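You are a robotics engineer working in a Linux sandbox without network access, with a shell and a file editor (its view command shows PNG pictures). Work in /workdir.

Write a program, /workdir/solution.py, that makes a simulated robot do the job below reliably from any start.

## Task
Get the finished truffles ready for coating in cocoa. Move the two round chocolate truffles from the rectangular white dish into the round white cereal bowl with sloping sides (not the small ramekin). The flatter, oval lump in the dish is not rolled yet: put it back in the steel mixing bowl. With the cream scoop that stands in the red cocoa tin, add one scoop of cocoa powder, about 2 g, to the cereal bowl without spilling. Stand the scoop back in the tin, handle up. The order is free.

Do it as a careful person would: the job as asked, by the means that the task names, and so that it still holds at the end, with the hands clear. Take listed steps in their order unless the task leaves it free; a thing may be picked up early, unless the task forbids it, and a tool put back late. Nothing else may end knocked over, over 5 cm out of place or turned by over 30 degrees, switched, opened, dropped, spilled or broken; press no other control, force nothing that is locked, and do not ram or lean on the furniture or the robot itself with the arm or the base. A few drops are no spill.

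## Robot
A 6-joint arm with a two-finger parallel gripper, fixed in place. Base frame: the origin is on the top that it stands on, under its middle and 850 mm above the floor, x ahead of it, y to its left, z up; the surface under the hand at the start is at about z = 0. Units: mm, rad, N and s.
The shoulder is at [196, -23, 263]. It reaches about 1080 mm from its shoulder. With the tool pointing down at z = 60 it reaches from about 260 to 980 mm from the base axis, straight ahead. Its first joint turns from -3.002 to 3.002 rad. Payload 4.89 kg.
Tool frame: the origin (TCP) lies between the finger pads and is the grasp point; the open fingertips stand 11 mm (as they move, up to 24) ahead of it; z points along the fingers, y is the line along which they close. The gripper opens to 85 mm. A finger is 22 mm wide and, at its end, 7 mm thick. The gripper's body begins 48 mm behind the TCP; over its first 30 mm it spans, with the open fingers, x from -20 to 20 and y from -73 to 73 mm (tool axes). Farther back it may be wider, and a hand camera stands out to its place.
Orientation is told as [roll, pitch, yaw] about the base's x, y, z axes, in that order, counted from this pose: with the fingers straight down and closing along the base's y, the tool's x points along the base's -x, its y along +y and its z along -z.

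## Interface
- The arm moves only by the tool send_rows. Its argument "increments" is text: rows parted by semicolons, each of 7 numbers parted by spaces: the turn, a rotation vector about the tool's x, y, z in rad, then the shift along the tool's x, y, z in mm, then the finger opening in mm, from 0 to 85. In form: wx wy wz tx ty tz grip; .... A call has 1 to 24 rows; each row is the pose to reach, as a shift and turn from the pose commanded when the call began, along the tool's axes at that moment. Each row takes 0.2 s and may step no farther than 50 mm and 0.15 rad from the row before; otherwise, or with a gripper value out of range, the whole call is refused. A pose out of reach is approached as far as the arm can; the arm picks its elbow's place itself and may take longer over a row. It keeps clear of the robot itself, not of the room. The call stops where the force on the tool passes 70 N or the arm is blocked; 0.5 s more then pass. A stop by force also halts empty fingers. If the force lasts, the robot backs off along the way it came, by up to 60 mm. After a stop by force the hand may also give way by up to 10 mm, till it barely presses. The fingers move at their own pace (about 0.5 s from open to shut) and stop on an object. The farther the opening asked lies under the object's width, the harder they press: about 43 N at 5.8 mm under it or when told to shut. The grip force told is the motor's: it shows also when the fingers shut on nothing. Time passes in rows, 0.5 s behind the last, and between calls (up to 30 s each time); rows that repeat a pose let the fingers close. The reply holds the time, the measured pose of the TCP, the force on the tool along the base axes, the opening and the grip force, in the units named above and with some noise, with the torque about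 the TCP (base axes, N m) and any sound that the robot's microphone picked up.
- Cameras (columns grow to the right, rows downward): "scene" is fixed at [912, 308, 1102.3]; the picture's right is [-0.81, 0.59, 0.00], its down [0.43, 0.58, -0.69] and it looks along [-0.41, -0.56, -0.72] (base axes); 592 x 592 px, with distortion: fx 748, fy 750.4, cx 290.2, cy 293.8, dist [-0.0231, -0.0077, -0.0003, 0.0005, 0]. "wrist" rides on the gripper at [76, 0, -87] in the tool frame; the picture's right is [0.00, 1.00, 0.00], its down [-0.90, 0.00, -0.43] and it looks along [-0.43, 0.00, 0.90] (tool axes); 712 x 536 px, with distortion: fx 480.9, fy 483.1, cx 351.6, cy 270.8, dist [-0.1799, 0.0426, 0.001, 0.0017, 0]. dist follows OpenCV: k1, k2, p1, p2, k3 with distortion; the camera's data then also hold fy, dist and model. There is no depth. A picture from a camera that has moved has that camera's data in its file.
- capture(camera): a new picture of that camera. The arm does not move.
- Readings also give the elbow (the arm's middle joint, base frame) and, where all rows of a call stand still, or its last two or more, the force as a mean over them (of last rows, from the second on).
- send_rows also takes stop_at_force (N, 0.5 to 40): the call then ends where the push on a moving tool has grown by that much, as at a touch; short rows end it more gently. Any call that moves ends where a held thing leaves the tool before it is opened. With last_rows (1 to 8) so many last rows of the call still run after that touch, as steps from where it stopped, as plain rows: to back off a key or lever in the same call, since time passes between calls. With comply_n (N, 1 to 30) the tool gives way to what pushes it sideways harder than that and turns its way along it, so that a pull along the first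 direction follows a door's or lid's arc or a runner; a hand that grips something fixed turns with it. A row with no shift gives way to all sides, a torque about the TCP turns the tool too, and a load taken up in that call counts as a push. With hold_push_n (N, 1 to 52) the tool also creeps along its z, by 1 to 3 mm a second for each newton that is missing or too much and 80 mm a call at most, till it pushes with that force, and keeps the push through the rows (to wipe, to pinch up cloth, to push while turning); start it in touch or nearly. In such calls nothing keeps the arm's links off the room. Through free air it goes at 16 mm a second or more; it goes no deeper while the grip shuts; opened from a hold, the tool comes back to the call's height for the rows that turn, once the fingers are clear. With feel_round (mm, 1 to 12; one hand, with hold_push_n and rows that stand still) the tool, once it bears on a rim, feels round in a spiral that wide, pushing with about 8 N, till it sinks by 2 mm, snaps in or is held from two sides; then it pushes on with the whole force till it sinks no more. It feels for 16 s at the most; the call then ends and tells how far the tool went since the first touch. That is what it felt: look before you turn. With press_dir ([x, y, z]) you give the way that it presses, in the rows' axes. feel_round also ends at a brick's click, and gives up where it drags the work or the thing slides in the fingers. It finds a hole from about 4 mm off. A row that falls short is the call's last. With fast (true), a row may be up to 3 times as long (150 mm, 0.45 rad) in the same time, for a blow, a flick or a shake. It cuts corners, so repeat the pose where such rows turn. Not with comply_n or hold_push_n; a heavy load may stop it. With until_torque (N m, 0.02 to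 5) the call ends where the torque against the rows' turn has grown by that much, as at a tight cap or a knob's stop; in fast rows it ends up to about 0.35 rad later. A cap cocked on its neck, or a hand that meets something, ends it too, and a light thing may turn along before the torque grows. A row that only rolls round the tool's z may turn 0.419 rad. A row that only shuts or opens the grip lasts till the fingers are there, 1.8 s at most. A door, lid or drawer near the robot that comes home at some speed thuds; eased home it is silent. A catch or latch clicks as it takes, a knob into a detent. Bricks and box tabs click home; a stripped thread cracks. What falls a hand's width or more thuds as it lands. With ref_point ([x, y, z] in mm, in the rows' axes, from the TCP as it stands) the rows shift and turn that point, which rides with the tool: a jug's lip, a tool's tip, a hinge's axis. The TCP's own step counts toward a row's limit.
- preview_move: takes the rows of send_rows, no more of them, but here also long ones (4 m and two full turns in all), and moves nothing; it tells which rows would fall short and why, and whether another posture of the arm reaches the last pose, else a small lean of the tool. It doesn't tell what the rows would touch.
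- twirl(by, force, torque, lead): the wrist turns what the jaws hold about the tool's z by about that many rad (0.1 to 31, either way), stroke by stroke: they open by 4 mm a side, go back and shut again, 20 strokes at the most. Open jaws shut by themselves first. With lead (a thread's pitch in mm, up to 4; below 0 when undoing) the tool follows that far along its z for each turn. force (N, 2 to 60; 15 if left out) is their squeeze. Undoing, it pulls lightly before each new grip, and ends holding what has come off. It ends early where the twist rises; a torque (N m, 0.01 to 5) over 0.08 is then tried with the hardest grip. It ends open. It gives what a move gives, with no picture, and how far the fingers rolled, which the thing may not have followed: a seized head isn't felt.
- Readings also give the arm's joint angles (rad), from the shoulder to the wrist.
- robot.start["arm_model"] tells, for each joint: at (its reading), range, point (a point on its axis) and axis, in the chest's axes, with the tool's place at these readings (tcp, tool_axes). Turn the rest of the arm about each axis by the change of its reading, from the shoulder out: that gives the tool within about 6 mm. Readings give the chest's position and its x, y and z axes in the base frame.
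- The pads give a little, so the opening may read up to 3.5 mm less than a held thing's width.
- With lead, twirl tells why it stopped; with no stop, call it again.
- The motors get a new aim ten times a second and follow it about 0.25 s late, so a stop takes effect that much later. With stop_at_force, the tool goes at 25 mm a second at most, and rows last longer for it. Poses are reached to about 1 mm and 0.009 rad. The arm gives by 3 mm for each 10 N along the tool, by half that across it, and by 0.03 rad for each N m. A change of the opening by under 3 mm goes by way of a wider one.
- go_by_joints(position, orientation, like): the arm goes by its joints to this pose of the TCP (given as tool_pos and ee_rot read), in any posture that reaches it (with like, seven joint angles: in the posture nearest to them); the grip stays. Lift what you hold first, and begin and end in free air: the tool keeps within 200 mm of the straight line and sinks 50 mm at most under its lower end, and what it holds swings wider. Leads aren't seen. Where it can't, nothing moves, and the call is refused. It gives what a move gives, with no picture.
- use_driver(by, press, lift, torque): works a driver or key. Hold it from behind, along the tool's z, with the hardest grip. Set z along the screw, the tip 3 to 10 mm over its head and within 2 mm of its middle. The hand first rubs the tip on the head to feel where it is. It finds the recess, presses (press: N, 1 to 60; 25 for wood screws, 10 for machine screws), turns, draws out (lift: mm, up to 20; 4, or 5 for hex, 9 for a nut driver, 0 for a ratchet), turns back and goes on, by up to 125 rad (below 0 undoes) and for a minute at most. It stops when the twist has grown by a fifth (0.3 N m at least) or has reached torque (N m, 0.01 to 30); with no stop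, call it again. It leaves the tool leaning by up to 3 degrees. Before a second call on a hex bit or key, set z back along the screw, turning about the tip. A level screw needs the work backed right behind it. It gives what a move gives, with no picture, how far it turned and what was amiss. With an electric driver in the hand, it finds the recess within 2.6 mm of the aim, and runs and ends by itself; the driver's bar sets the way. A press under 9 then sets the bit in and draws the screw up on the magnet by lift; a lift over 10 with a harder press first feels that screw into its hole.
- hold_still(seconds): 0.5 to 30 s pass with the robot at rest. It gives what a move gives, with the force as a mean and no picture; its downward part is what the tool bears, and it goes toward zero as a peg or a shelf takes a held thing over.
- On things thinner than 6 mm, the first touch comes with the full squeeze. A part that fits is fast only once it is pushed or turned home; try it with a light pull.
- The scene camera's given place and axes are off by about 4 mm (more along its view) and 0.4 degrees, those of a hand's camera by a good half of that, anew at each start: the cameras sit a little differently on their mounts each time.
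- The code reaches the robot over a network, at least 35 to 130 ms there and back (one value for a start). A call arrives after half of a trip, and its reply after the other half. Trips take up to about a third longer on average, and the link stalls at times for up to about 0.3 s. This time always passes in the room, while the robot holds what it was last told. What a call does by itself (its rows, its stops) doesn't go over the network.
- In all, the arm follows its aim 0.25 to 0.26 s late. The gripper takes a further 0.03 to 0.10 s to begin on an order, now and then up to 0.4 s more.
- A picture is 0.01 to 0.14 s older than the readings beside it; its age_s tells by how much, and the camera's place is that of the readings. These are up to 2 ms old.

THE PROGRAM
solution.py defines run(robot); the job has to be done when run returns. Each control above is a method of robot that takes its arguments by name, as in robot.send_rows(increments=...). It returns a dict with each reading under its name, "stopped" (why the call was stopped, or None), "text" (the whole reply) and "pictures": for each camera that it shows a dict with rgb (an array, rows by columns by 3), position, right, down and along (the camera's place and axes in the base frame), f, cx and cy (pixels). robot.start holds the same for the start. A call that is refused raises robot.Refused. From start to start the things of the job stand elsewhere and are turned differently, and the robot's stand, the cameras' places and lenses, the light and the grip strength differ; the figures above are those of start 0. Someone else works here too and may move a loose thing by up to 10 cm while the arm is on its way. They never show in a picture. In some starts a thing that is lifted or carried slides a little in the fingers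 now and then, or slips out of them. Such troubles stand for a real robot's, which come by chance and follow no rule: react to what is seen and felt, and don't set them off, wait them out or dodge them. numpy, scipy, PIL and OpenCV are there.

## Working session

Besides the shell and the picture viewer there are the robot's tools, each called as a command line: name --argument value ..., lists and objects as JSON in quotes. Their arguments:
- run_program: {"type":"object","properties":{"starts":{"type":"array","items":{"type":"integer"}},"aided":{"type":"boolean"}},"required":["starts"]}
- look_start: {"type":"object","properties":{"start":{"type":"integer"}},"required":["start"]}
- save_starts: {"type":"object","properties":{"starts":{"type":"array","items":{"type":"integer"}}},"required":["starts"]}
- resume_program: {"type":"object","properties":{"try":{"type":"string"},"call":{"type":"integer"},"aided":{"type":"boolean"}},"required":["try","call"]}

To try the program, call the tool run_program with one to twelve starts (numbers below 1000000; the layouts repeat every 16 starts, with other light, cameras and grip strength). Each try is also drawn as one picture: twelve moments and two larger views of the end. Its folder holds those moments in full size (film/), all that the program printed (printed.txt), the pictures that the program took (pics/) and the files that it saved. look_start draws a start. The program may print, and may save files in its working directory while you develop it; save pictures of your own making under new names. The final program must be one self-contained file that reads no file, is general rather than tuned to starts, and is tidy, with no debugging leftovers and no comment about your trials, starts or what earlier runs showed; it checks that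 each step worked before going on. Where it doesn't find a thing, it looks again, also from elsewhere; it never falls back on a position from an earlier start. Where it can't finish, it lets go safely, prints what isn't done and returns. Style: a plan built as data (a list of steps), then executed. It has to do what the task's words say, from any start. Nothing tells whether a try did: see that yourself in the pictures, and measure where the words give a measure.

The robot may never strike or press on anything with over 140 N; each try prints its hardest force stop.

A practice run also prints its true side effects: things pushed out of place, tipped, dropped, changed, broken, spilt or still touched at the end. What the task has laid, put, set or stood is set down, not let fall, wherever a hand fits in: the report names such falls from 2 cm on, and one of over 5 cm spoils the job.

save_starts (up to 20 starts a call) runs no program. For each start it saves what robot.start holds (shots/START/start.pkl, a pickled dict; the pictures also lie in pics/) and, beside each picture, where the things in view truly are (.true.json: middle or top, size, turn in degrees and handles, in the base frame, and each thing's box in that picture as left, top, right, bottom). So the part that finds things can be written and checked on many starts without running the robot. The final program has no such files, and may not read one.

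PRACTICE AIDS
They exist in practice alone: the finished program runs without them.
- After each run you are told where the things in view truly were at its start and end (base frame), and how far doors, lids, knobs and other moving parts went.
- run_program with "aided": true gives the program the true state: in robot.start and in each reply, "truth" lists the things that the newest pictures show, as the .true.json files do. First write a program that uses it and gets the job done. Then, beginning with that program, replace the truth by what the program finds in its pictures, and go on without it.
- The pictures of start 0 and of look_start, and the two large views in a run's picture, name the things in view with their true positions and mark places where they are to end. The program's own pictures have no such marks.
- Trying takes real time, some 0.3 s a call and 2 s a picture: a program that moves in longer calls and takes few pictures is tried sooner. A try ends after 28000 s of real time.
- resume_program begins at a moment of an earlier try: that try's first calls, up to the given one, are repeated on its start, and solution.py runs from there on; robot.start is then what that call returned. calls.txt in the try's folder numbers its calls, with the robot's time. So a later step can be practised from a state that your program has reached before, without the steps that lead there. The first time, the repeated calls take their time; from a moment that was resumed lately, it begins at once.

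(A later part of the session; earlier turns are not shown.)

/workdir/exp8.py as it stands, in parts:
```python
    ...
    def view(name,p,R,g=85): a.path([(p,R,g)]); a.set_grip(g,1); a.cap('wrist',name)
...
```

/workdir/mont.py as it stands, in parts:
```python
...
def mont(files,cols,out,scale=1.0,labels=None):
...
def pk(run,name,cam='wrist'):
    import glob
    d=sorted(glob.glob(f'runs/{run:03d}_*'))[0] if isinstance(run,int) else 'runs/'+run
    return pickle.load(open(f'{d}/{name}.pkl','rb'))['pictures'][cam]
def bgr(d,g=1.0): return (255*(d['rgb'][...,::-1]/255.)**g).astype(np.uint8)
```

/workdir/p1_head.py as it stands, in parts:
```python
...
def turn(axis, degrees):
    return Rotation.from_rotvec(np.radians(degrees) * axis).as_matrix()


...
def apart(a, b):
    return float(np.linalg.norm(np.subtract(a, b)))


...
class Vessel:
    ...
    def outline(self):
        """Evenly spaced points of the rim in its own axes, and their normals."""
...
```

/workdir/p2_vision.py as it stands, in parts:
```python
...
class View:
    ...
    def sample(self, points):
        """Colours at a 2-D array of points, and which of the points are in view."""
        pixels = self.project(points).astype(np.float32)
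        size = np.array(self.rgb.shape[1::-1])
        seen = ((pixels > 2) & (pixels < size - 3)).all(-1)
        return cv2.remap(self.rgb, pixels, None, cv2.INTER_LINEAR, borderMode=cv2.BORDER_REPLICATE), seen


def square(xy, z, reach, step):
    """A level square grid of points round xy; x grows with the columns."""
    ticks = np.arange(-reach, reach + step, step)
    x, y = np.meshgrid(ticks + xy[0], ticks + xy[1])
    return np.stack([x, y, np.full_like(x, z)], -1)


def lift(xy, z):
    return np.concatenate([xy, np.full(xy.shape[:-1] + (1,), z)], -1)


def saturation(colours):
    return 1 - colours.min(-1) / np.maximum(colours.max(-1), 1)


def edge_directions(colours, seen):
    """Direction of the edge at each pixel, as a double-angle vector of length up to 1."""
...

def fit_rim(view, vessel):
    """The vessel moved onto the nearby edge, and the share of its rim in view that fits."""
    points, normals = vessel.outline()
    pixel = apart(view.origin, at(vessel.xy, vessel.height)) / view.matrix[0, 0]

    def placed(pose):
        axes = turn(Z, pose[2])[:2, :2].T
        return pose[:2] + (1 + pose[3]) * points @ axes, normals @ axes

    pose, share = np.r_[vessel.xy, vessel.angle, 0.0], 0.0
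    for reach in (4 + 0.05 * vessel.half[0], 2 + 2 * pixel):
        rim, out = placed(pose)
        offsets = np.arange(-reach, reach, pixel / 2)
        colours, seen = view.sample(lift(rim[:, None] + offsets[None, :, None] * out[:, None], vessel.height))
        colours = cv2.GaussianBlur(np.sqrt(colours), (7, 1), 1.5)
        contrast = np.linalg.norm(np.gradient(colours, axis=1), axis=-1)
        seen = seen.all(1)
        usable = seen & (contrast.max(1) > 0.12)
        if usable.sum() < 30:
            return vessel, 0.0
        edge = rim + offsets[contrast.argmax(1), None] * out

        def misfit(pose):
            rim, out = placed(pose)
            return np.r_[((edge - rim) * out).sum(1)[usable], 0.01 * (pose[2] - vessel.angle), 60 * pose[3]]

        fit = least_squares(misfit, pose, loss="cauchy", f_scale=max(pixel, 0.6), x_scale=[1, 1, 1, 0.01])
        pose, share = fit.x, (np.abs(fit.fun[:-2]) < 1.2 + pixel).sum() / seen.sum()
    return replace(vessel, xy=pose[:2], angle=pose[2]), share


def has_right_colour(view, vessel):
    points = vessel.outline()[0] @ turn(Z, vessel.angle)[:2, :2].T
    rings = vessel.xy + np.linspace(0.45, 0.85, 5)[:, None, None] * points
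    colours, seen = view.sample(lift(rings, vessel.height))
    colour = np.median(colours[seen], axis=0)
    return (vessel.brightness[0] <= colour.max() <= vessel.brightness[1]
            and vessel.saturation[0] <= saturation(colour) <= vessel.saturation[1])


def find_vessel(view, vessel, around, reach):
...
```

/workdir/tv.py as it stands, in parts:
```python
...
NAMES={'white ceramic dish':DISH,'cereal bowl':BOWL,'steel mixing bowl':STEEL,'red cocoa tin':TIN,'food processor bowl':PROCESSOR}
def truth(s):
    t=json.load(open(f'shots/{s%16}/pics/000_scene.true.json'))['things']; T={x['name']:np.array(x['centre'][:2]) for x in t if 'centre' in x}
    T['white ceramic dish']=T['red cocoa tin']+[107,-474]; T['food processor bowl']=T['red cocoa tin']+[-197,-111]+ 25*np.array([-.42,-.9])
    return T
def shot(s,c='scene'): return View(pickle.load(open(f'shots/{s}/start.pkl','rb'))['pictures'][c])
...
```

```bash
cd /workdir && cat lib.py && cat tv.py && cat t1.py && cat mont.py && cat exp8.py && cat exp6.py
```

```text
import numpy as np, cv2, pickle, json
from scipy.spatial.transform import Rotation as Rot
R0 = np.diag([-1.0, 1.0, -1.0])
def rot(axis, deg):
    a=np.asarray(axis,float); return Rot.from_rotvec(a/np.linalg.norm(a)*np.radians(deg)).as_matrix()
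X,Y,Z=np.eye(3)
def tool_R(e): return Rot.from_euler('xyz', e).as_matrix() @ R0
def down(yaw=0,pitch=0,roll=0): return rot(Z,yaw)@rot(Y,pitch)@rot(X,roll)@R0
class Arm:
    def __init__(s, robot):
        s.robot=robot; s.last=robot.start
        s.p=np.array(s.last['tool_pos'],float); s.R=tool_R(s.last['ee_rot']); s.grip=min(85.,float(s.last['width']))
        s.n=0
    def sync(s):
        s.p=np.array(s.last['tool_pos'],float); s.R=tool_R(s.last['ee_rot'])
    def send(s, poses, **kw):
        rows=[]
        for p,R,g in poses:
            w=Rot.from_matrix(s.R.T@R).as_rotvec(); t=s.R.T@(p-s.p)
            rows.append(' '.join(f'{v:.5f}' for v in w)+' '+' '.join(f'{v:.3f}' for v in t)+f' {g:.2f}')
        s.last=s.robot.send_rows(increments='; '.join(rows), **kw)
        s.p,s.R,s.grip=np.array(poses[-1][0],float),poses[-1][1],poses[-1][2]
        if s.last['stopped']:
            print('STOPPED',s.last['stopped']); s.sync()
        else:
            e=np.linalg.norm(np.array(s.last['tool_pos'])-s.p); w=np.linalg.norm(Rot.from_matrix(tool_R(s.last['ee_rot']).T@s.R).as_rotvec())
            if e>12 or w>0.06: raise RuntimeError(f'short {e} {w} '+s.last['text'])
        return s.last
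    def path(s, ways, step=40, turn=0.12, **kw):
        poses=[]; p0,R0_=s.p,s.R
        for w in ways:
            p,R=np.array(w[0],float),w[1]; g=w[2] if len(w)>2 else s.grip
            rv=Rot.from_matrix(R0_.T@R).as_rotvec()
            n=max(1,int(np.ceil(max(np.linalg.norm(p-p0)/step,np.linalg.norm(rv)/turn))))
            for k in range(1,n+1):
                poses.append((p0+(p-p0)*k/n,R0_@Rot.from_rotvec(rv*k/n).as_matrix(),g))
            p0,R0_=p,R
        for i in range(0,len(poses),24):
            r=s.send(poses[i:i+24],**kw)
            if r['stopped']: break
        return r
    def go(s,p,R=None,**kw): return s.path([(p,s.R if R is None else R)],**kw)
    def set_grip(s,g,n=1): return s.send([(s.p,s.R,g)]*n)
    def cap(s,cam='wrist',name=None):
        r=s.robot.capture(camera=cam); s.lastcap=r
        if name: pickle.dump(r,open(name+'.pkl','wb'))
        return r['pictures'][cam]
def thing(r,name):
    return [t for t in r.get('truth',[]) if t['name']==name]
def look_pose(target, dist, R):
    """TCP place so that the wrist camera looks at target from dist."""
    along=R@np.array([-0.43,0,0.903]); cam=np.asarray(target,float)-along*dist
    return cam-R@np.array([76,0,-87.])
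class Cam:
    def __init__(s,d):
        s.rgb=d.get('rgb'); s.o=np.array(d['position'],float)
        M=np.array([d['right'],d['down'],d['along']],float); U,_,V=np.linalg.svd(M); s.M=U@V
        s.K=np.array([[d['f'],0,d['cx']],[0,d.get('fy',d['f']),d['cy']],[0,0,1.]]); s.D=np.array(d.get('dist',[0]*5),float)
    def proj(s,P):
        P=np.asarray(P,float); q=(P-s.o)@s.M.T; x=q[...,0]/q[...,2]; y=q[...,1]/q[...,2]
        k1,k2,p1,p2,k3=s.D; r2=x*x+y*y; k=1+r2*(k1+r2*(k2+r2*k3))
        xd=x*k+2*p1*x*y+p2*(r2+2*x*x); yd=y*k+p1*(r2+2*y*y)+2*p2*x*y
        return np.stack([s.K[0,0]*xd+s.K[0,2],s.K[1,1]*yd+s.K[1,2]],-1)
    def rays(s,uv):
        uv=np.asarray(uv,float).reshape(-1,1,2)
        n=cv2.undistortPointsIter(uv,s.K,s.D,None,None,(3,30,1e-9)).reshape(-1,2)
        d=np.c_[n,np.ones(len(n))]@s.M
        return d/np.linalg.norm(d,axis=1,keepdims=True)
    def at_z(s,uv,z):
        d=s.rays(uv); return s.o+d*((z-s.o[2])/d[:,2])[:,None]
def triang(cams,uvs):
    A=np.zeros((3,3));b=np.zeros(3)
    for c,uv in zip(cams,uvs):
        d=c.rays(uv)[0];P=np.eye(3)-np.outer(d,d);A+=P;b+=P@c.o
    return np.linalg.solve(A,b)
class Kin:
    def __init__(s,start):
        m=start['arm_model']; keep=[i for i,a in enumerate(m['axis']) if np.linalg.norm(a)>0.5]
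        s.keep=keep; c=np.array(start['chest position'],float)
        s.at=np.array(m['at'])[keep]; s.range=np.array(m['range'])[keep]
        s.point=np.array(m['point'])[keep]+c; s.axis=np.array(m['axis'],float)[keep]; s.axis/=np.linalg.norm(s.axis,axis=1)[:,None]
        s.tcp=np.array(m['tcp'])+c; s.R=np.array(m['tool_axes'],float).T
    def fk(s,q):
        R=np.eye(3);t=np.zeros(3);P=[];A=[]
        for p,a,d in zip(s.point,s.axis,q-s.at):
            P.append(R@p+t);A.append(R@a)
            Q=cv2.Rodrigues(a*d)[0]; t=R@(p-Q@p)+t; R=R@Q
        return R@s.tcp+t,R@s.R,np.array(P),np.array(A)
    def ik(s,p,R,q):
        q=np.array(q,float)
        for _ in range(40):
            x,Q,P,A=s.fk(q); e=np.r_[(p-x)/300,cv2.Rodrigues(R@Q.T)[0].ravel()]
            if np.linalg.norm(e)<1e-3: return q
            J=np.vstack([np.cross(A,x-P).T/300,A.T]); d=J.T@np.linalg.solve(J@J.T+1e-4*np.eye(6),e)
            q+=d*min(1,0.3/np.abs(d).max())
        return None

def brief(r,names=('cream scoop',)):
    std=('clock','tool_pos','ee_rot','force','mean force','wrist_torque','width','gripper_force','joint','elbow','chest')
    return f"t={r['clock']} p={r['tool_pos']} F={r['force']} w={r['width']} gf={r['gripper_force']} "+str([ (t['centre'],t.get('yaw',''),t.get('tilt',t.get('top_z'))) for t in r.get('truth',[]) if t['name'] in names])+' '.join(l for l in r['text'].split('\n') if not l.startswith(std))
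import pickle,glob,json,sys,time,os
exec(open('p1_head.py').read()+open('p2_vision.py').read())
NAMES={'white ceramic dish':DISH,'cereal bowl':BOWL,'steel mixing bowl':STEEL,'red cocoa tin':TIN,'food processor bowl':PROCESSOR}
def truth(s):
    t=json.load(open(f'shots/{s%16}/pics/000_scene.true.json'))['things']; T={x['name']:np.array(x['centre'][:2]) for x in t if 'centre' in x}
    T['white ceramic dish']=T['red cocoa tin']+[107,-474]; T['food processor bowl']=T['red cocoa tin']+[-197,-111]+ 25*np.array([-.42,-.9])
    return T
def shot(s,c='scene'): return View(pickle.load(open(f'shots/{s}/start.pkl','rb'))['pictures'][c])
def pv(r,n,c='wrist'): return View(pickle.load(open(f'runs/{r}/{n}.pkl','rb'))['pictures'][c])
def fmt(f,t): return '   --    ' if f is None else '%4.0f,%4.0f'%tuple(f.xy-t)
from tv import *
for s in sorted(map(int,os.listdir('shots'))):
    v=shot(s);T=truth(s);t=time.time()
    print(s,' | '.join(fmt(find_vessel(v,ve,np.array([400,-100.]),800),T[n]) for n,ve in NAMES.items()),round(time.time()-t,1))
import cv2,numpy as np,sys
def mont(files,cols,out,scale=1.0,labels=None):
    ims=[cv2.imread(f) if isinstance(f,str) else f for f in files]
    ims=[cv2.resize(i,None,fx=scale,fy=scale,interpolation=cv2.INTER_AREA if scale<1 else cv2.INTER_CUBIC) for i in ims]
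    h=max(i.shape[0] for i in ims);w=max(i.shape[1] for i in ims)
    rows=(len(ims)+cols-1)//cols
    M=np.zeros((rows*h,cols*w,3),np.uint8)
    for k,i in enumerate(ims):
        y,x=k//cols*h,k%cols*w
        M[y:y+i.shape[0],x:x+i.shape[1]]=i
        if labels: cv2.putText(M,str(labels[k]),(x+4,y+18),0,0.6,(0,255,255),2)
    cv2.imwrite(out,M)
import pickle
def pk(run,name,cam='wrist'):
    import glob
    d=sorted(glob.glob(f'runs/{run:03d}_*'))[0] if isinstance(run,int) else 'runs/'+run
    return pickle.load(open(f'{d}/{name}.pkl','rb'))['pictures'][cam]
def bgr(d,g=1.0): return (255*(d['rgb'][...,::-1]/255.)**g).astype(np.uint8)
NW=18
def run(robot):
    a=Arm(robot); var='B'
    tin=np.array(thing(robot.start,'red cocoa tin')[0]['centre'])*[1,1,0]
    def view(name,p,R,g=85): a.path([(p,R,g)]); a.set_grip(g,1); a.cap('wrist',name)
    a.go([a.p[0],a.p[1],380]); view('t0',tin+[50,0,300],down(0)); view('t1',tin+[-60,0,255],down(0)); view('t2',tin+[-110,0,240],down(0))
    def pose(c,head,tilt):
        R=rot(Z,head)@rot(Y,tilt-90)@down(-90)
        return (np.array(c,float)+R@[0,-2,-162],R)
    a.go([a.p[0],a.p[1],380])
    p,R=pose(tin+[3.3,0,24.9],0,75)
    a.path([([470,tin[1],380],R,40),(p-70*R[:,2],R,40)]); a.cap('wrist')
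    t2=np.array(thing(a.lastcap,'red cocoa tin')[0]['centre'])*[1,1,0]
    if np.linalg.norm(t2-tin)>2: print('TIN MOVED',tin,t2,thing(a.lastcap,'cream scoop')); return
    a.go(p); a.set_grip(40,1); r=a.set_grip(0,2)
    if var=='A': w=[(4.5,30,75),(4.5,60,75),(4.5,150,75),(4.5,195,60)]
    else: w=[(19,27,68.5),(19,60,62),(12,130,60),(4.5,195,60)]
    a.path([pose(tin+[x,0,z],0,t) for x,z,t in w],step=8,turn=0.05); a.set_grip(0,1); a.cap('wrist','l'); a.cap('scene','ls')
    cup=tin+[4.5,0,195]; b=np.array(thing(a.lastcap,'cereal bowl')[0]['centre'])*[1,1,0]; H=np.degrees(np.arctan2(b[1],b[0]-60))+88
    c2=b+[0,0,195]
    a.path([pose(cup+(c2-cup)*f,H*f,60) for f in np.linspace(0,1,16)[1:]]); a.cap('wrist')
    b2=np.array(thing(a.lastcap,'cereal bowl')[0]['centre'])*[1,1,0]
    if np.linalg.norm(b2-b)>2: print('BOWL MOVED',b,b2); b=b2; a.path([pose(b+[0,0,195],H,60)],step=15)
    c2=b+[0,0,70]; a.path([pose(c2,H,60)],step=20); a.set_grip(0,2); a.cap('wrist','n')
    W=[[robot.hold_still(seconds=30)['mean force'][2] for k in range(NW)]]
    a.cap('wrist','n2')
    r=a.path([pose(c2,H,t) for t in np.linspace(60,135,17)[1:]]); r=a.set_grip(0,3); a.cap('wrist','p')
    a.path([pose(c2,H,t) for t in np.linspace(135,60,13)[1:]]); a.set_grip(0,2); a.cap('wrist','q')
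    W.append([robot.hold_still(seconds=30)['mean force'][2] for k in range(NW)])
    json.dump([var,W],open('w.json','w'))
    c2=b+[0,0,195]; a.path([pose(c2,H,75)])
    a.path([pose(cup+(c2-cup)*f,H*f,75) for f in np.linspace(1,0,11)[1:]]); a.set_grip(0,1); a.cap('wrist','r')
    a.path([pose(tin+[5,0,60],0,75)],step=20)
    r=a.path([pose(tin+[4,0,25],0,75)],step=4,stop_at_force=4); print(var,brief(r))
    a.set_grip(30,2); a.go(a.p-70*a.R[:,2]); a.set_grip(85,1); a.cap('wrist','s'); 
    a.go(a.p+[0,0,40]); a.go(b+[0,0,280])
    for k,(yaw,pit) in enumerate([(-90,25.5),(-90,-15),(0,-15),(90,-15)]):
        R=down(yaw,pit); a.go(look_pose(b+[0,0,10],215,R),R); a.set_grip(85,1); a.cap('wrist',f'h{k}')
    dish=tin+[107,-474,0]
    a.go(b+[0,0,300],down(90)); view('d0',dish+[0,10,300],down(90)); view('d1',dish+[0,-10,300],down(-90)); view('d2',dish+[46,37,130],down(-90),48)
    a.go(a.p+[0,0,120]); view('b0',b+[0,0,200],down(-90),30); view('b1',b+[0,17,110],down(-90),30); a.go(b+[0,0,300]); 
    st=np.array(thing(a.lastcap,'steel mixing bowl')[0]['centre'] if thing(a.lastcap,'steel mixing bowl') else thing(robot.start,'steel mixing bowl')[0]['centre'])*[1,1,0]
    view('m0',st+[0,0,330],down(-60),30); view('m1',st+[0,0,170],down(-60),30); a.go(st+[0,0,300]); a.cap('scene','m2')
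N=('chocolate truffle','truffle mix lump')
def shape(r): return [(t['centre'],t['corners'],t['top_z']) for t in r['truth'] if t['name'] in N]
def run(robot):
    a=Arm(robot); ty=thing(robot.start,'red cocoa tin')[0]['centre'][1]
    a.go([a.p[0],a.p[1],330])
    R=down(-90); p=np.array([660,ty-440,20.])
    a.go(look_pose(p,330,R)*[1,1,0]+[0,0,330],R); a.go(look_pose(p,260,R)); a.set_grip(85,1); a.cap('wrist','d0')
    tr=sorted(thing(a.lastcap,N[0]),key=lambda t:-t['centre'][1]); lump=thing(a.lastcap,N[1])[0]
    bowl=np.array(thing(robot.start,'cereal bowl')[0]['centre']); steel=np.array(thing(robot.start,'steel mixing bowl')[0]['centre'])
    print(shape(a.lastcap))
    for k,(t,gs,dst) in enumerate([(tr[0],[36,33,30,27],bowl+[0,18,0]),(tr[1],[28],bowl+[0,-18,0]),(lump,[33,30,27,24],steel)]):
        c=np.array(t['centre'])
        a.path([([c[0],c[1],150],R,48),([c[0],c[1],60],R,48)]); a.go([c[0],c[1],28],step=15); a.set_grip(48,1); a.cap('wrist',f'a{k}')
        for g in gs: r=a.set_grip(g,2); print(g,brief(r,()))
        a.cap('wrist',f'b{k}'); print(shape(a.lastcap))
        r=a.go([c[0],c[1],170],step=25); print(brief(r,())); a.cap('wrist',f'c{k}'); print(shape(a.lastcap))
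        a.go([dst[0],dst[1],170]); r=a.go([dst[0],dst[1],70]); 
        r=a.go([dst[0],dst[1],25],step=5,stop_at_force=3); print(brief(r,())); a.cap('wrist',f'e{k}'); print(shape(a.lastcap))
        r=a.set_grip(42,2); print(brief(r,())); a.go([dst[0],dst[1],170],step=25); a.set_grip(48,1); a.cap('wrist',f'f{k}'); print(shape(a.lastcap))
```

```bash
cd /workdir && cat t2.py && cat > t3.py <<'EOF'
from tv import *
for s in (0,1,2,3):
    v=shot(s);T=truth(s)
    for n,ve in NAMES.items():
        g=replace(ve,xy=T[n].astype(float))
        f,sh=fit_rim(v,g)
        print(s,n,T[n],f.xy.round(1),round(sh,2),has_right_colour(v,g))
EOF
python3 t3.py; python3 -c "
import json
for t in json.load(open('shots/0/pics/000_scene.true.json'))['things']: print(t)
"
```

```text
from tv import *
from mont import mont
o=[]
for s in [0,4,5,7,9,12,14,34]:
    v=shot(s);T=truth(s)
    for n in ['steel mixing bowl','red cocoa tin']:
        ve=replace(NAMES[n],xy=T[n]); step=max(ve.half[0]/45,1.8)
        g=square(ve.xy,ve.height,1.6*ve.half[0],step);c,seen=v.sample(g);a,b=edge_directions(c,seen)
        f,sh=fit_rim(v,ve)
        rings=ve.xy+np.linspace(.45,.85,5)[:,None,None]*ve.outline()[0]; col=np.median(v.sample(lift(rings,ve.height))[0].reshape(-1,3),0)
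        print(s,n,fmt(f,ve.xy),round(sh,2),col.round(),saturation(col).round(2))
        im=cv2.resize(c[...,::-1].astype(np.uint8),(190,190));cv2.circle(im,(95,95),int(95/1.6),(0,255,0),1)
        o+=[im,cv2.resize(np.dstack([np.hypot(a,b)*255]*3).clip(0,255).astype(np.uint8),(190,190))]
mont(o,8,'v/a.png')
import cProfile,pstats
p=cProfile.Profile();p.enable()
for ve in NAMES.values(): t=time.time();find_vessel(v,ve,np.array([400,-100.]),800);print(ve.name,time.time()-t)
p.disable();pstats.Stats(p).sort_stats('tottime').print_stats(4)
0 white ceramic dish [ 637. -624.] [ 634.9 -626.4] 0.38 True
0 cereal bowl [ 636. -379.] [ 634.1 -379.5] 1.0 True
0 steel mixing bowl [ 248. -574.] [ 248. -574.] 0.0 True
0 red cocoa tin [ 530. -150.] [ 530. -150.] 0.0 True
0 food processor bowl [ 322.5 -283.5] [ 322.5 -283.5] 0.0 True
1 white ceramic dish [ 637. -624.] [ 638.9 -627.6] 0.54 True
1 cereal bowl [ 686. -288.] [ 686. -288.] 0.55 True
1 steel mixing bowl [ 280. -658.] [ 280. -658.] 0.0 True
1 red cocoa tin [ 530. -150.] [ 530. -150.] 0.51 True
1 food processor bowl [ 322.5 -283.5] [ 322.5 -283.5] 0.0 True
2 white ceramic dish [ 637. -574.] [ 630.6 -572.2] 0.52 True
2 cereal bowl [ 628. -304.] [ 627.3 -307. ] 1.0 True
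2 steel mixing bowl [ 151. -516.] [ 151. -516.] 0.0 True
2 red cocoa tin [ 530. -100.] [ 529.9 -100. ] 1.0 True
2 food processor bowl [ 322.5 -233.5] [ 322.5 -233.5] 0.0 True
3 white ceramic dish [ 637. -624.] [ 637.3 -618.2] 0.55 True
3 cereal bowl [ 684. -234.] [ 683.5 -238.9] 1.0 True
3 steel mixing bowl [ 342. -577.] [ 342. -577.] 0.0 True
3 red cocoa tin [ 530. -150.] [ 530. -150.] 1.0 True
3 food processor bowl [ 322.5 -283.5] [ 322.5 -283.5] 0.0 True
{'name': 'chocolate truffle', 'centre': [688.0, -537.0, 20.0], 'corners': [[705.0, -541.0, 21.0], [693.0, -521.0, 20.0], [672.0, -534.0, 19.0], [683.0, -554.0, 20.0]], 'top_z': 36.0, 'box': [105, 372, 124, 391]}
{'name': 'cereal bowl', 'centre': [636.0, -379.0, 34.0], 'size': [150.0, 148.0, 68.0], 'yaw': 5.0, 'tilt': 0, 'foot_top_z': [0.0, 68.0], 'box': [136, 375, 227, 455]}
{'name': 'chocolate truffle', 'centre': [683.0, -587.0, 21.0], 'corners': [[697.0, -596.0, 19.0], [693.0, -574.0, 22.0], [671.0, -577.0, 15.0], [674.0, -601.0, 19.0]], 'top_z': 36.0, 'box': [95, 353, 114, 371]}
{'name': 'truffle mix lump', 'centre': [633.0, -636.0, 16.0], 'corners': [[648.0, -647.0, 16.0], [641.0, -616.0, 17.0], [617.0, -624.0, 16.0], [630.0, -655.0, 19.0]], 'top_z': 28.0, 'box': [107, 326, 128, 344]}
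{'name': 'steel mixing bowl', 'centre': [248.0, -574.0, 55.0], 'size': [245.0, 245.0, 110.0], 'yaw': 81.0, 'tilt': 0, 'foot_top_z': [0.0, 110.0], 'box': [237, 197, 361, 299]}
{'name': 'cream scoop', 'centre': [507.0, -150.0, 96.0], 'size': [194.0, 44.0, 22.0], 'yaw': 180.0, 'tilt': 75, 'foot_top_z': [-1.0, 192.0], 'box': [318, 415, 349, 472]}
{'name': 'red cocoa tin', 'centre': [530.0, -150.0, 74.0], 'size': [78.0, 78.0, 148.0], 'yaw': -90.0, 'tilt': 0, 'foot_top_z': [0.0, 148.0], 'box': [290, 427, 344, 521]}
{'name': 'chocolate truffle mix', 'centre': [246.0, -572.0, 17.0], 'corners': [[282.0, -535.0, 14.0], [237.0, -515.0, 19.0], [205.0, -611.0, 16.0], [267.0, -621.0, 14.0]], 'top_z': 33.0, 'box': [274, 251, 324, 277]}
{'name': 'food processor bowl', 'centre': [333.0, -261.0, 73.0], 'size': [196.0, 247.0, 147.0], 'yaw': -155.0, 'tilt': 0, 'foot_top_z': [0.0, 147.0], 'box': [298, 298, 435, 431]}
{'name': 'wooden spatula', 'centre': [367.0, -249.0, 85.0], 'size': [226.0, 38.0, 7.0], 'yaw': 10.0, 'tilt': 44, 'foot_top_z': [4.0, 166.0], 'box': [324, 373, 386, 385]}
```

View /workdir/start0/pics/000_scene.png

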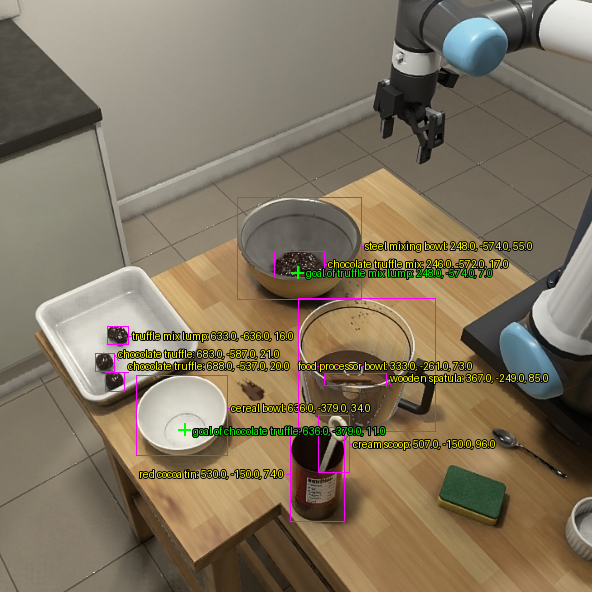

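```bash
cd /workdir && python3 - <<'EOF'
s=open('p2_vision.py').read()
a=s.index('def fit_rim'); 
s=s[:a]+'''def fit_rim(view, vessel):
    """The vessel moved onto the nearby edge, and the share of its rim in view that fits."""
    points, normals = vessel.outline()
    pixel = apart(view.origin, at(vessel.xy, vessel.height)) / view.matrix[0, 0]
    pose, share = np.r_[vessel.xy, vessel.angle, 0.0], 0.0
    for reach in (4 + 0.06 * vessel.half[0], 2 + 2 * pixel):
        axes = turn(Z, pose[2])[:2, :2].T
        arm, out = (1 + pose[3]) * points @ axes, normals @ axes
        offsets = np.arange(-reach, reach, pixel / 2)
        across = (pose[:2] + arm)[:, None] + offsets[None, :, None] * out[:, None]
        colours, seen = view.sample(lift(across, vessel.height))
        colours = cv2.GaussianBlur(np.sqrt(colours), (7, 1), 1.5)
        contrast = np.linalg.norm(np.gradient(colours, axis=1), axis=-1)
        seen = seen.all(1)
        usable = seen & (contrast.max(1) > 0.12)
        if usable.sum() < 30:
            return vessel, 0.0
        misfit = offsets[contrast.argmax(1)][usable]
        slopes = np.c_[out, np.radians(arm[:, 0] * out[:, 1] - arm[:, 1] * out[:, 0]), (arm * out).sum(1)][usable]
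        change = np.zeros(4)
        for spread in np.geomspace(reach, max(pixel, 0.8), 12):
            weighted = slopes.T / (1 + ((misfit - slopes @ change) / spread) ** 2)
            change = np.linalg.solve(weighted @ slopes + np.diag([0.01, 0.01, 0.1, 3000]), weighted @ misfit)
        pose += change
        share = (np.abs(misfit - slopes @ change) < 1.5 + pixel).sum() / seen.sum()
    return replace(vessel, xy=pose[:2], angle=pose[2]), share * (abs(pose[3]) < 0.1)


def has_right_colour(view, vessel):
    points = vessel.outline()[0] @ turn(Z, vessel.angle)[:2, :2].T
    rings = vessel.xy + np.linspace(0.45, 0.85, 5)[:, None, None] * points
    colours, seen = view.sample(lift(rings, vessel.height))
    if not seen.any():
        return False
    colour = np.median(colours[seen], axis=0)
    return (vessel.brightness[0] <= colour.max() <= vessel.brightness[1]
            and vessel.saturation[0] <= saturation(colour) <= vessel.saturation[1])


def find_vessel(view, vessel, around, reach):
    """The vessel where the picture shows its rim within reach of a place, or None."""
    step = max(vessel.half[0] / 40, 1.8)
    grid = square(around, vessel.height, reach + 1.3 * vessel.half[0], step)
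    colours, seen = view.sample(grid)
    cos2, sin2 = edge_directions(colours, seen)
    points, normals = vessel.outline()
    best, best_angle = np.zeros(seen.shape, np.float32), np.zeros(seen.shape)
    margin = int(np.hypot(*vessel.half) / step) + 2
    cos2, sin2, visible = (np.pad(image, margin).astype(np.float32) for image in (cos2, sin2, seen))
    for angle in [0] if vessel.is_round else range(0, 180, 4):
        axes = turn(Z, angle)[:2, :2].T
        score, in_view = np.zeros_like(best), np.zeros_like(best)
        for (column, row), (nx, ny) in zip(np.rint(points @ axes / step).astype(int)[::2] + margin,
                                           (normals @ axes).astype(np.float32)[::2]):
            window = np.s_[row:row + len(best), column:column + len(best)]
            score += (nx * nx - ny * ny) * cos2[window] + 2 * nx * ny * sin2[window]
            in_view += visible[window]
        score /= np.maximum(in_view, 0.3 * len(points))
        best_angle[score > best] = angle
        best = np.maximum(best, score)
    best[np.linalg.norm(grid[..., :2] - around, axis=-1) > reach] = 0
    peaks = np.argwhere((best > 0.42) & (best == cv2.dilate(best, np.ones((15, 15)))))
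    for row, column in sorted(peaks, key=lambda peak: -best[tuple(peak)])[:12]:
        guess = replace(vessel, xy=grid[row, column, :2], angle=best_angle[row, column])
        if has_right_colour(view, guess):
            found, share = fit_rim(view, guess)
            if share > 0.45:
                return found
    return None
'''
open('p2_vision.py','w').write(s)
EOF
python3 t3.py; python3 t1.py
```

```text
0 white ceramic dish [ 637. -624.] [ 633.2 -627.4] 0.37 True
0 cereal bowl [ 636. -379.] [ 634.1 -379.5] 1.0 True
0 steel mixing bowl [ 248. -574.] [ 246.7 -568.9] 0.97 True
0 red cocoa tin [ 530. -150.] [ 527.6 -149.2] 0.96 True
0 food processor bowl [ 322.5 -283.5] [ 323.7 -279.5] 0.5 True
1 white ceramic dish [ 637. -624.] [ 639.2 -630.6] 0.52 True
1 cereal bowl [ 686. -288.] [ 675.7 -286.9] 0.97 True
1 steel mixing bowl [ 280. -658.] [ 270.9 -656.8] 0.97 True
1 red cocoa tin [ 530. -150.] [ 528.4 -145.7] 0.58 True
1 food processor bowl [ 322.5 -283.5] [ 333.7 -279.5] 0.96 True
2 white ceramic dish [ 637. -574.] [ 636.  -577.6] 0.52 True
2 cereal bowl [ 628. -304.] [ 627.2 -307.1] 1.0 True
2 steel mixing bowl [ 151. -516.] [ 151.7 -513.2] 0.9 True
2 red cocoa tin [ 530. -100.] [ 530.8 -104.3] 1.0 True
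2 food processor bowl [ 322.5 -233.5] [ 321.6 -232.5] 0.59 True
3 white ceramic dish [ 637. -624.] [ 637.2 -614.9] 0.56 True
3 cereal bowl [ 684. -234.] [ 683.5 -239. ] 1.0 True
3 steel mixing bowl [ 342. -577.] [ 343.7 -576.9] 0.96 True
3 red cocoa tin [ 530. -150.] [ 529.8 -154.4] 0.99 True
3 food processor bowl [ 322.5 -283.5] [ 328.3 -278.9] 0.41 True
0   -2,   0 |   -2,  -0 |   -1,   5 |   -2,   1 |   26,   5 7.4
1  -12,   2 |  -13,   1 |  -15,   1 |  -14,   0 |   14,   4 6.9
2   -0,   1 |   -1,  -3 |    1,   4 |    1,  -4 |   31,   1 6.2
3    1,  -4 |   -0,  -5 |    2,   0 |   -0,  -4 |   38,   4 6.7
4    0,   3 |   -1,   0 |    2,   3 |   -2,  -1 | -210, -95 6.1
5    5,   7 |    5,   4 |    8,   8 |    3,   4 |   26,  11 4.7
6    5,  -0 |    4,  -0 |    5,   6 |    4,   1 |   34,   7 5.3
7   -3, -16 |   -3, -12 |  -17, -23 |   -4,  -8 |   21,  -3 5.0
8    5,   4 |    5,   3 |    2,   9 |    6,   4 |   34,   8 5.1
9    2,   6 |    1,   4 |    6,   4 |    1,   3 |   24,   9 5.5
10    2,   0 |    3,  -1 |    8,   8 |    2,  -1 |   32,   7 5.1
11   -6,  -3 |   -5,  -2 |  -10,  -6 |   -5,  -0 |   28,   9 5.0
12   -0,   2 |   -1,   3 |   -3,   3 |   -0,   5 |   26,   2 6.0
13    1,  -3 |    0,  -2 |   -7,  -1 |   -1,  -1 |   24,   4 6.1
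14    6,   2 |    4,   2 |    6,   5 |    2,   2 |    --     4.9
15   -3,   8 |   -4,   6 |   -7,  10 |   -3,   6 |   24,  12 4.6
32   -1,   4 |   -1,   3 |   -5,   6 |   -1,   4 |   27,   5 5.1
33    8,   4 |    5,   3 |    9,   6 |    4,   2 |   36,   5 4.9
34  -16,  -0 |  -14,  -2 |  -15,  -2 |  -12,  -2 |    9,   1 5.1
35    2,  -6 |    2,  -4 |   29,  55 |    1,  -3 |   28,   4 5.1
36    4,  -9 |    2,  -7 |    2,  -5 |   -0,  -5 |   26,   0 4.7
37   -0,   9 |   -1,   9 |   -5,  13 |   -2,  10 |   26,  11 4.7
38    5,  -9 |    2, -10 |    2, -15 |    1, -11 |   33,  -8 5.1
39   -5,  -0 |   -5,  -1 |   10,   5 |   -4,  -0 | -141,-315 5.1
40    4,  -4 |    3,  -4 |    6,  -2 |    2,  -4 |   25,   3 4.6
41   -8,   0 |   -7,  -3 |   -8,   2 |   -7,  -3 |   20,   5 4.4
42   -9, -13 |   -7, -10 |  -14,  -6 |   -6,  -6 |   25,   5 5.3
43    6,  -6 |    5,  -5 |   -0,  -7 |    3,  -4 |   30,   1 5.7
44  -11,  -8 |  -11,  -8 |  -19,  -9 |  -11,  -6 |   15,  -4 5.9
45    0,   0 |    0,   0 |   -3,   4 |    0,   1 |   26,   6 5.7
46   -4,  -8 |   -5,  -8 |   -6, -10 |   -4,  -6 |   24,  -1 5.2
47   -3,  -5 |   -4,  -5 |   -3,  -7 |   -5, -10 |   14, -19 5.5
48  -10, -17 |  -10, -14 |  -20, -18 |  -13, -10 |   20,  -4 6.1
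49   -0,   4 |    3,   8 |    0,   9 |    5,  10 |   20,  -5 5.1
50   -7,   4 |   -9,   2 |  -12,  -2 |   -9,   1 |   20,   2 5.0
51    6,  -9 |    2,  -8 |    6,  -7 |    1,  -9 |   37,  -3 5.0
```

```bash
cd /workdir && ls runs | tr '\n' ' ' && python3 - <<'EOF'
from mont import *
N=['d0','d1','d2','b0','b1','m0','m1','t0','t1']
mont([bgr(pk('011_start22',n)) for n in N],3,'v/a.png',0.62,N)
import glob
d=sorted(glob.glob('runs/009_*'));print(d)
N=['a0','b0','c0','e0','f0','c1','e1','f1','b2','c2','e2','f2']
mont([bgr(pk(9,n)) for n in N],4,'v/b.png',0.5,N)
EOF
```

```text
002_start0 003_start0 004_start0 005_start0 006_start0 007_start0 007_start3 008_start0 009_start0 009_start1 009_start5 010_start0 010_start1 010_start2 010_start3 011_start20 011_start21 011_start22 011_start23 011_start24 011_start25 011_start26 011_start27 011_start28 011_start29 011_start30 011_start31 ['runs/009_start0', 'runs/009_start1', 'runs/009_start5']
```

View /workdir/v/a.png

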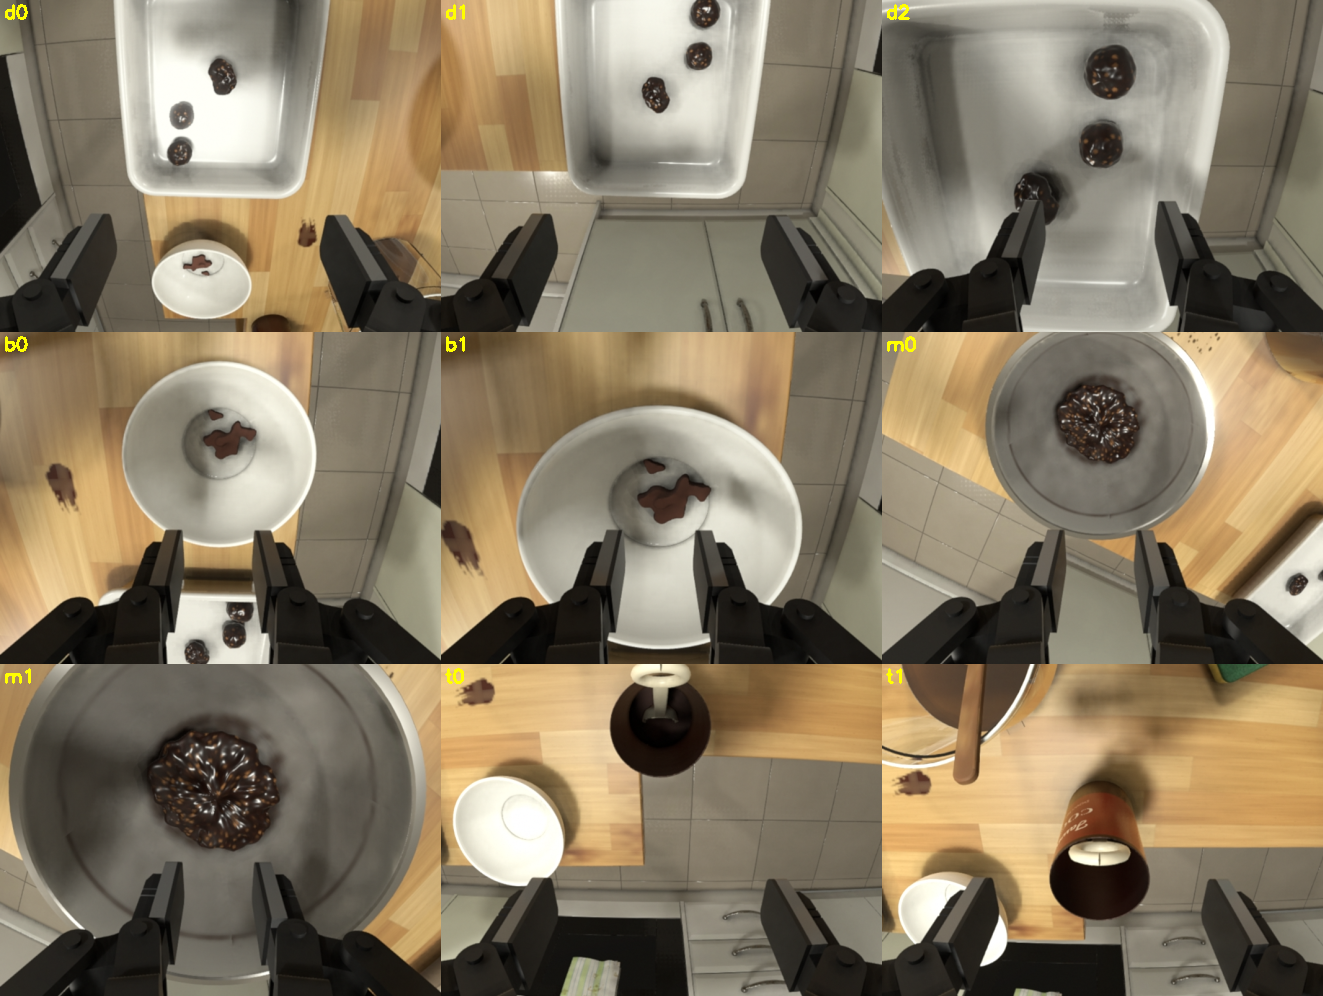

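View /workdir/v/b.png

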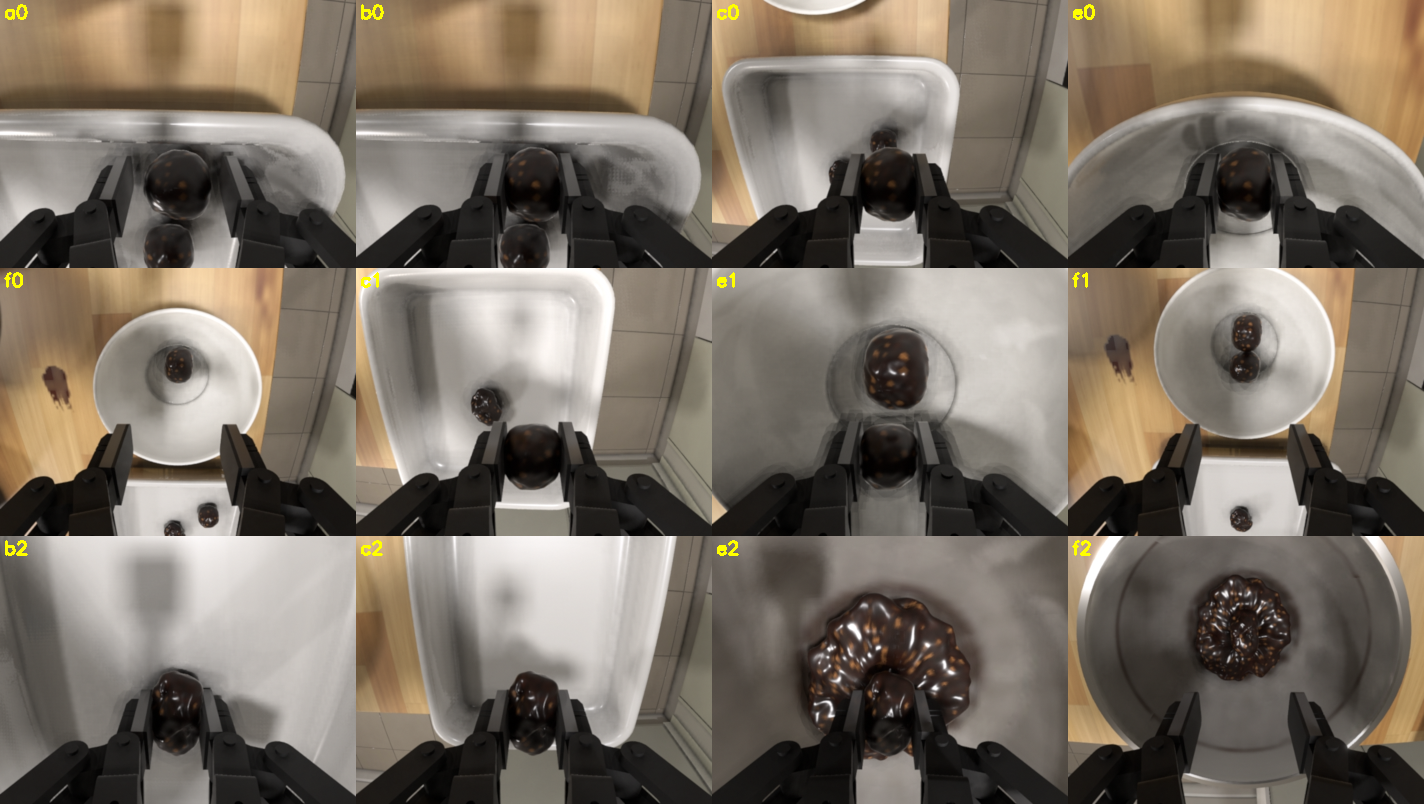

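```bash
cd /workdir && python3 - <<'EOF'
from mont import *
N=['t2','l','n','p','q','r','s']
ims=[bgr(pk('011_start22',n)) for n in N]+[bgr(pk('011_start22','ls','scene'))[56:]]
mont(ims,4,'v/a.png',0.55,N+['ls'])
ims=[bgr(pk(f'011_start{s}',n))[120:420,230:450] for n in ['l','n','r'] for s in (20,21,23,25,27,30)]
mont(ims,6,'v/b.png',1.0)
EOF
```

```text
(no output)
```

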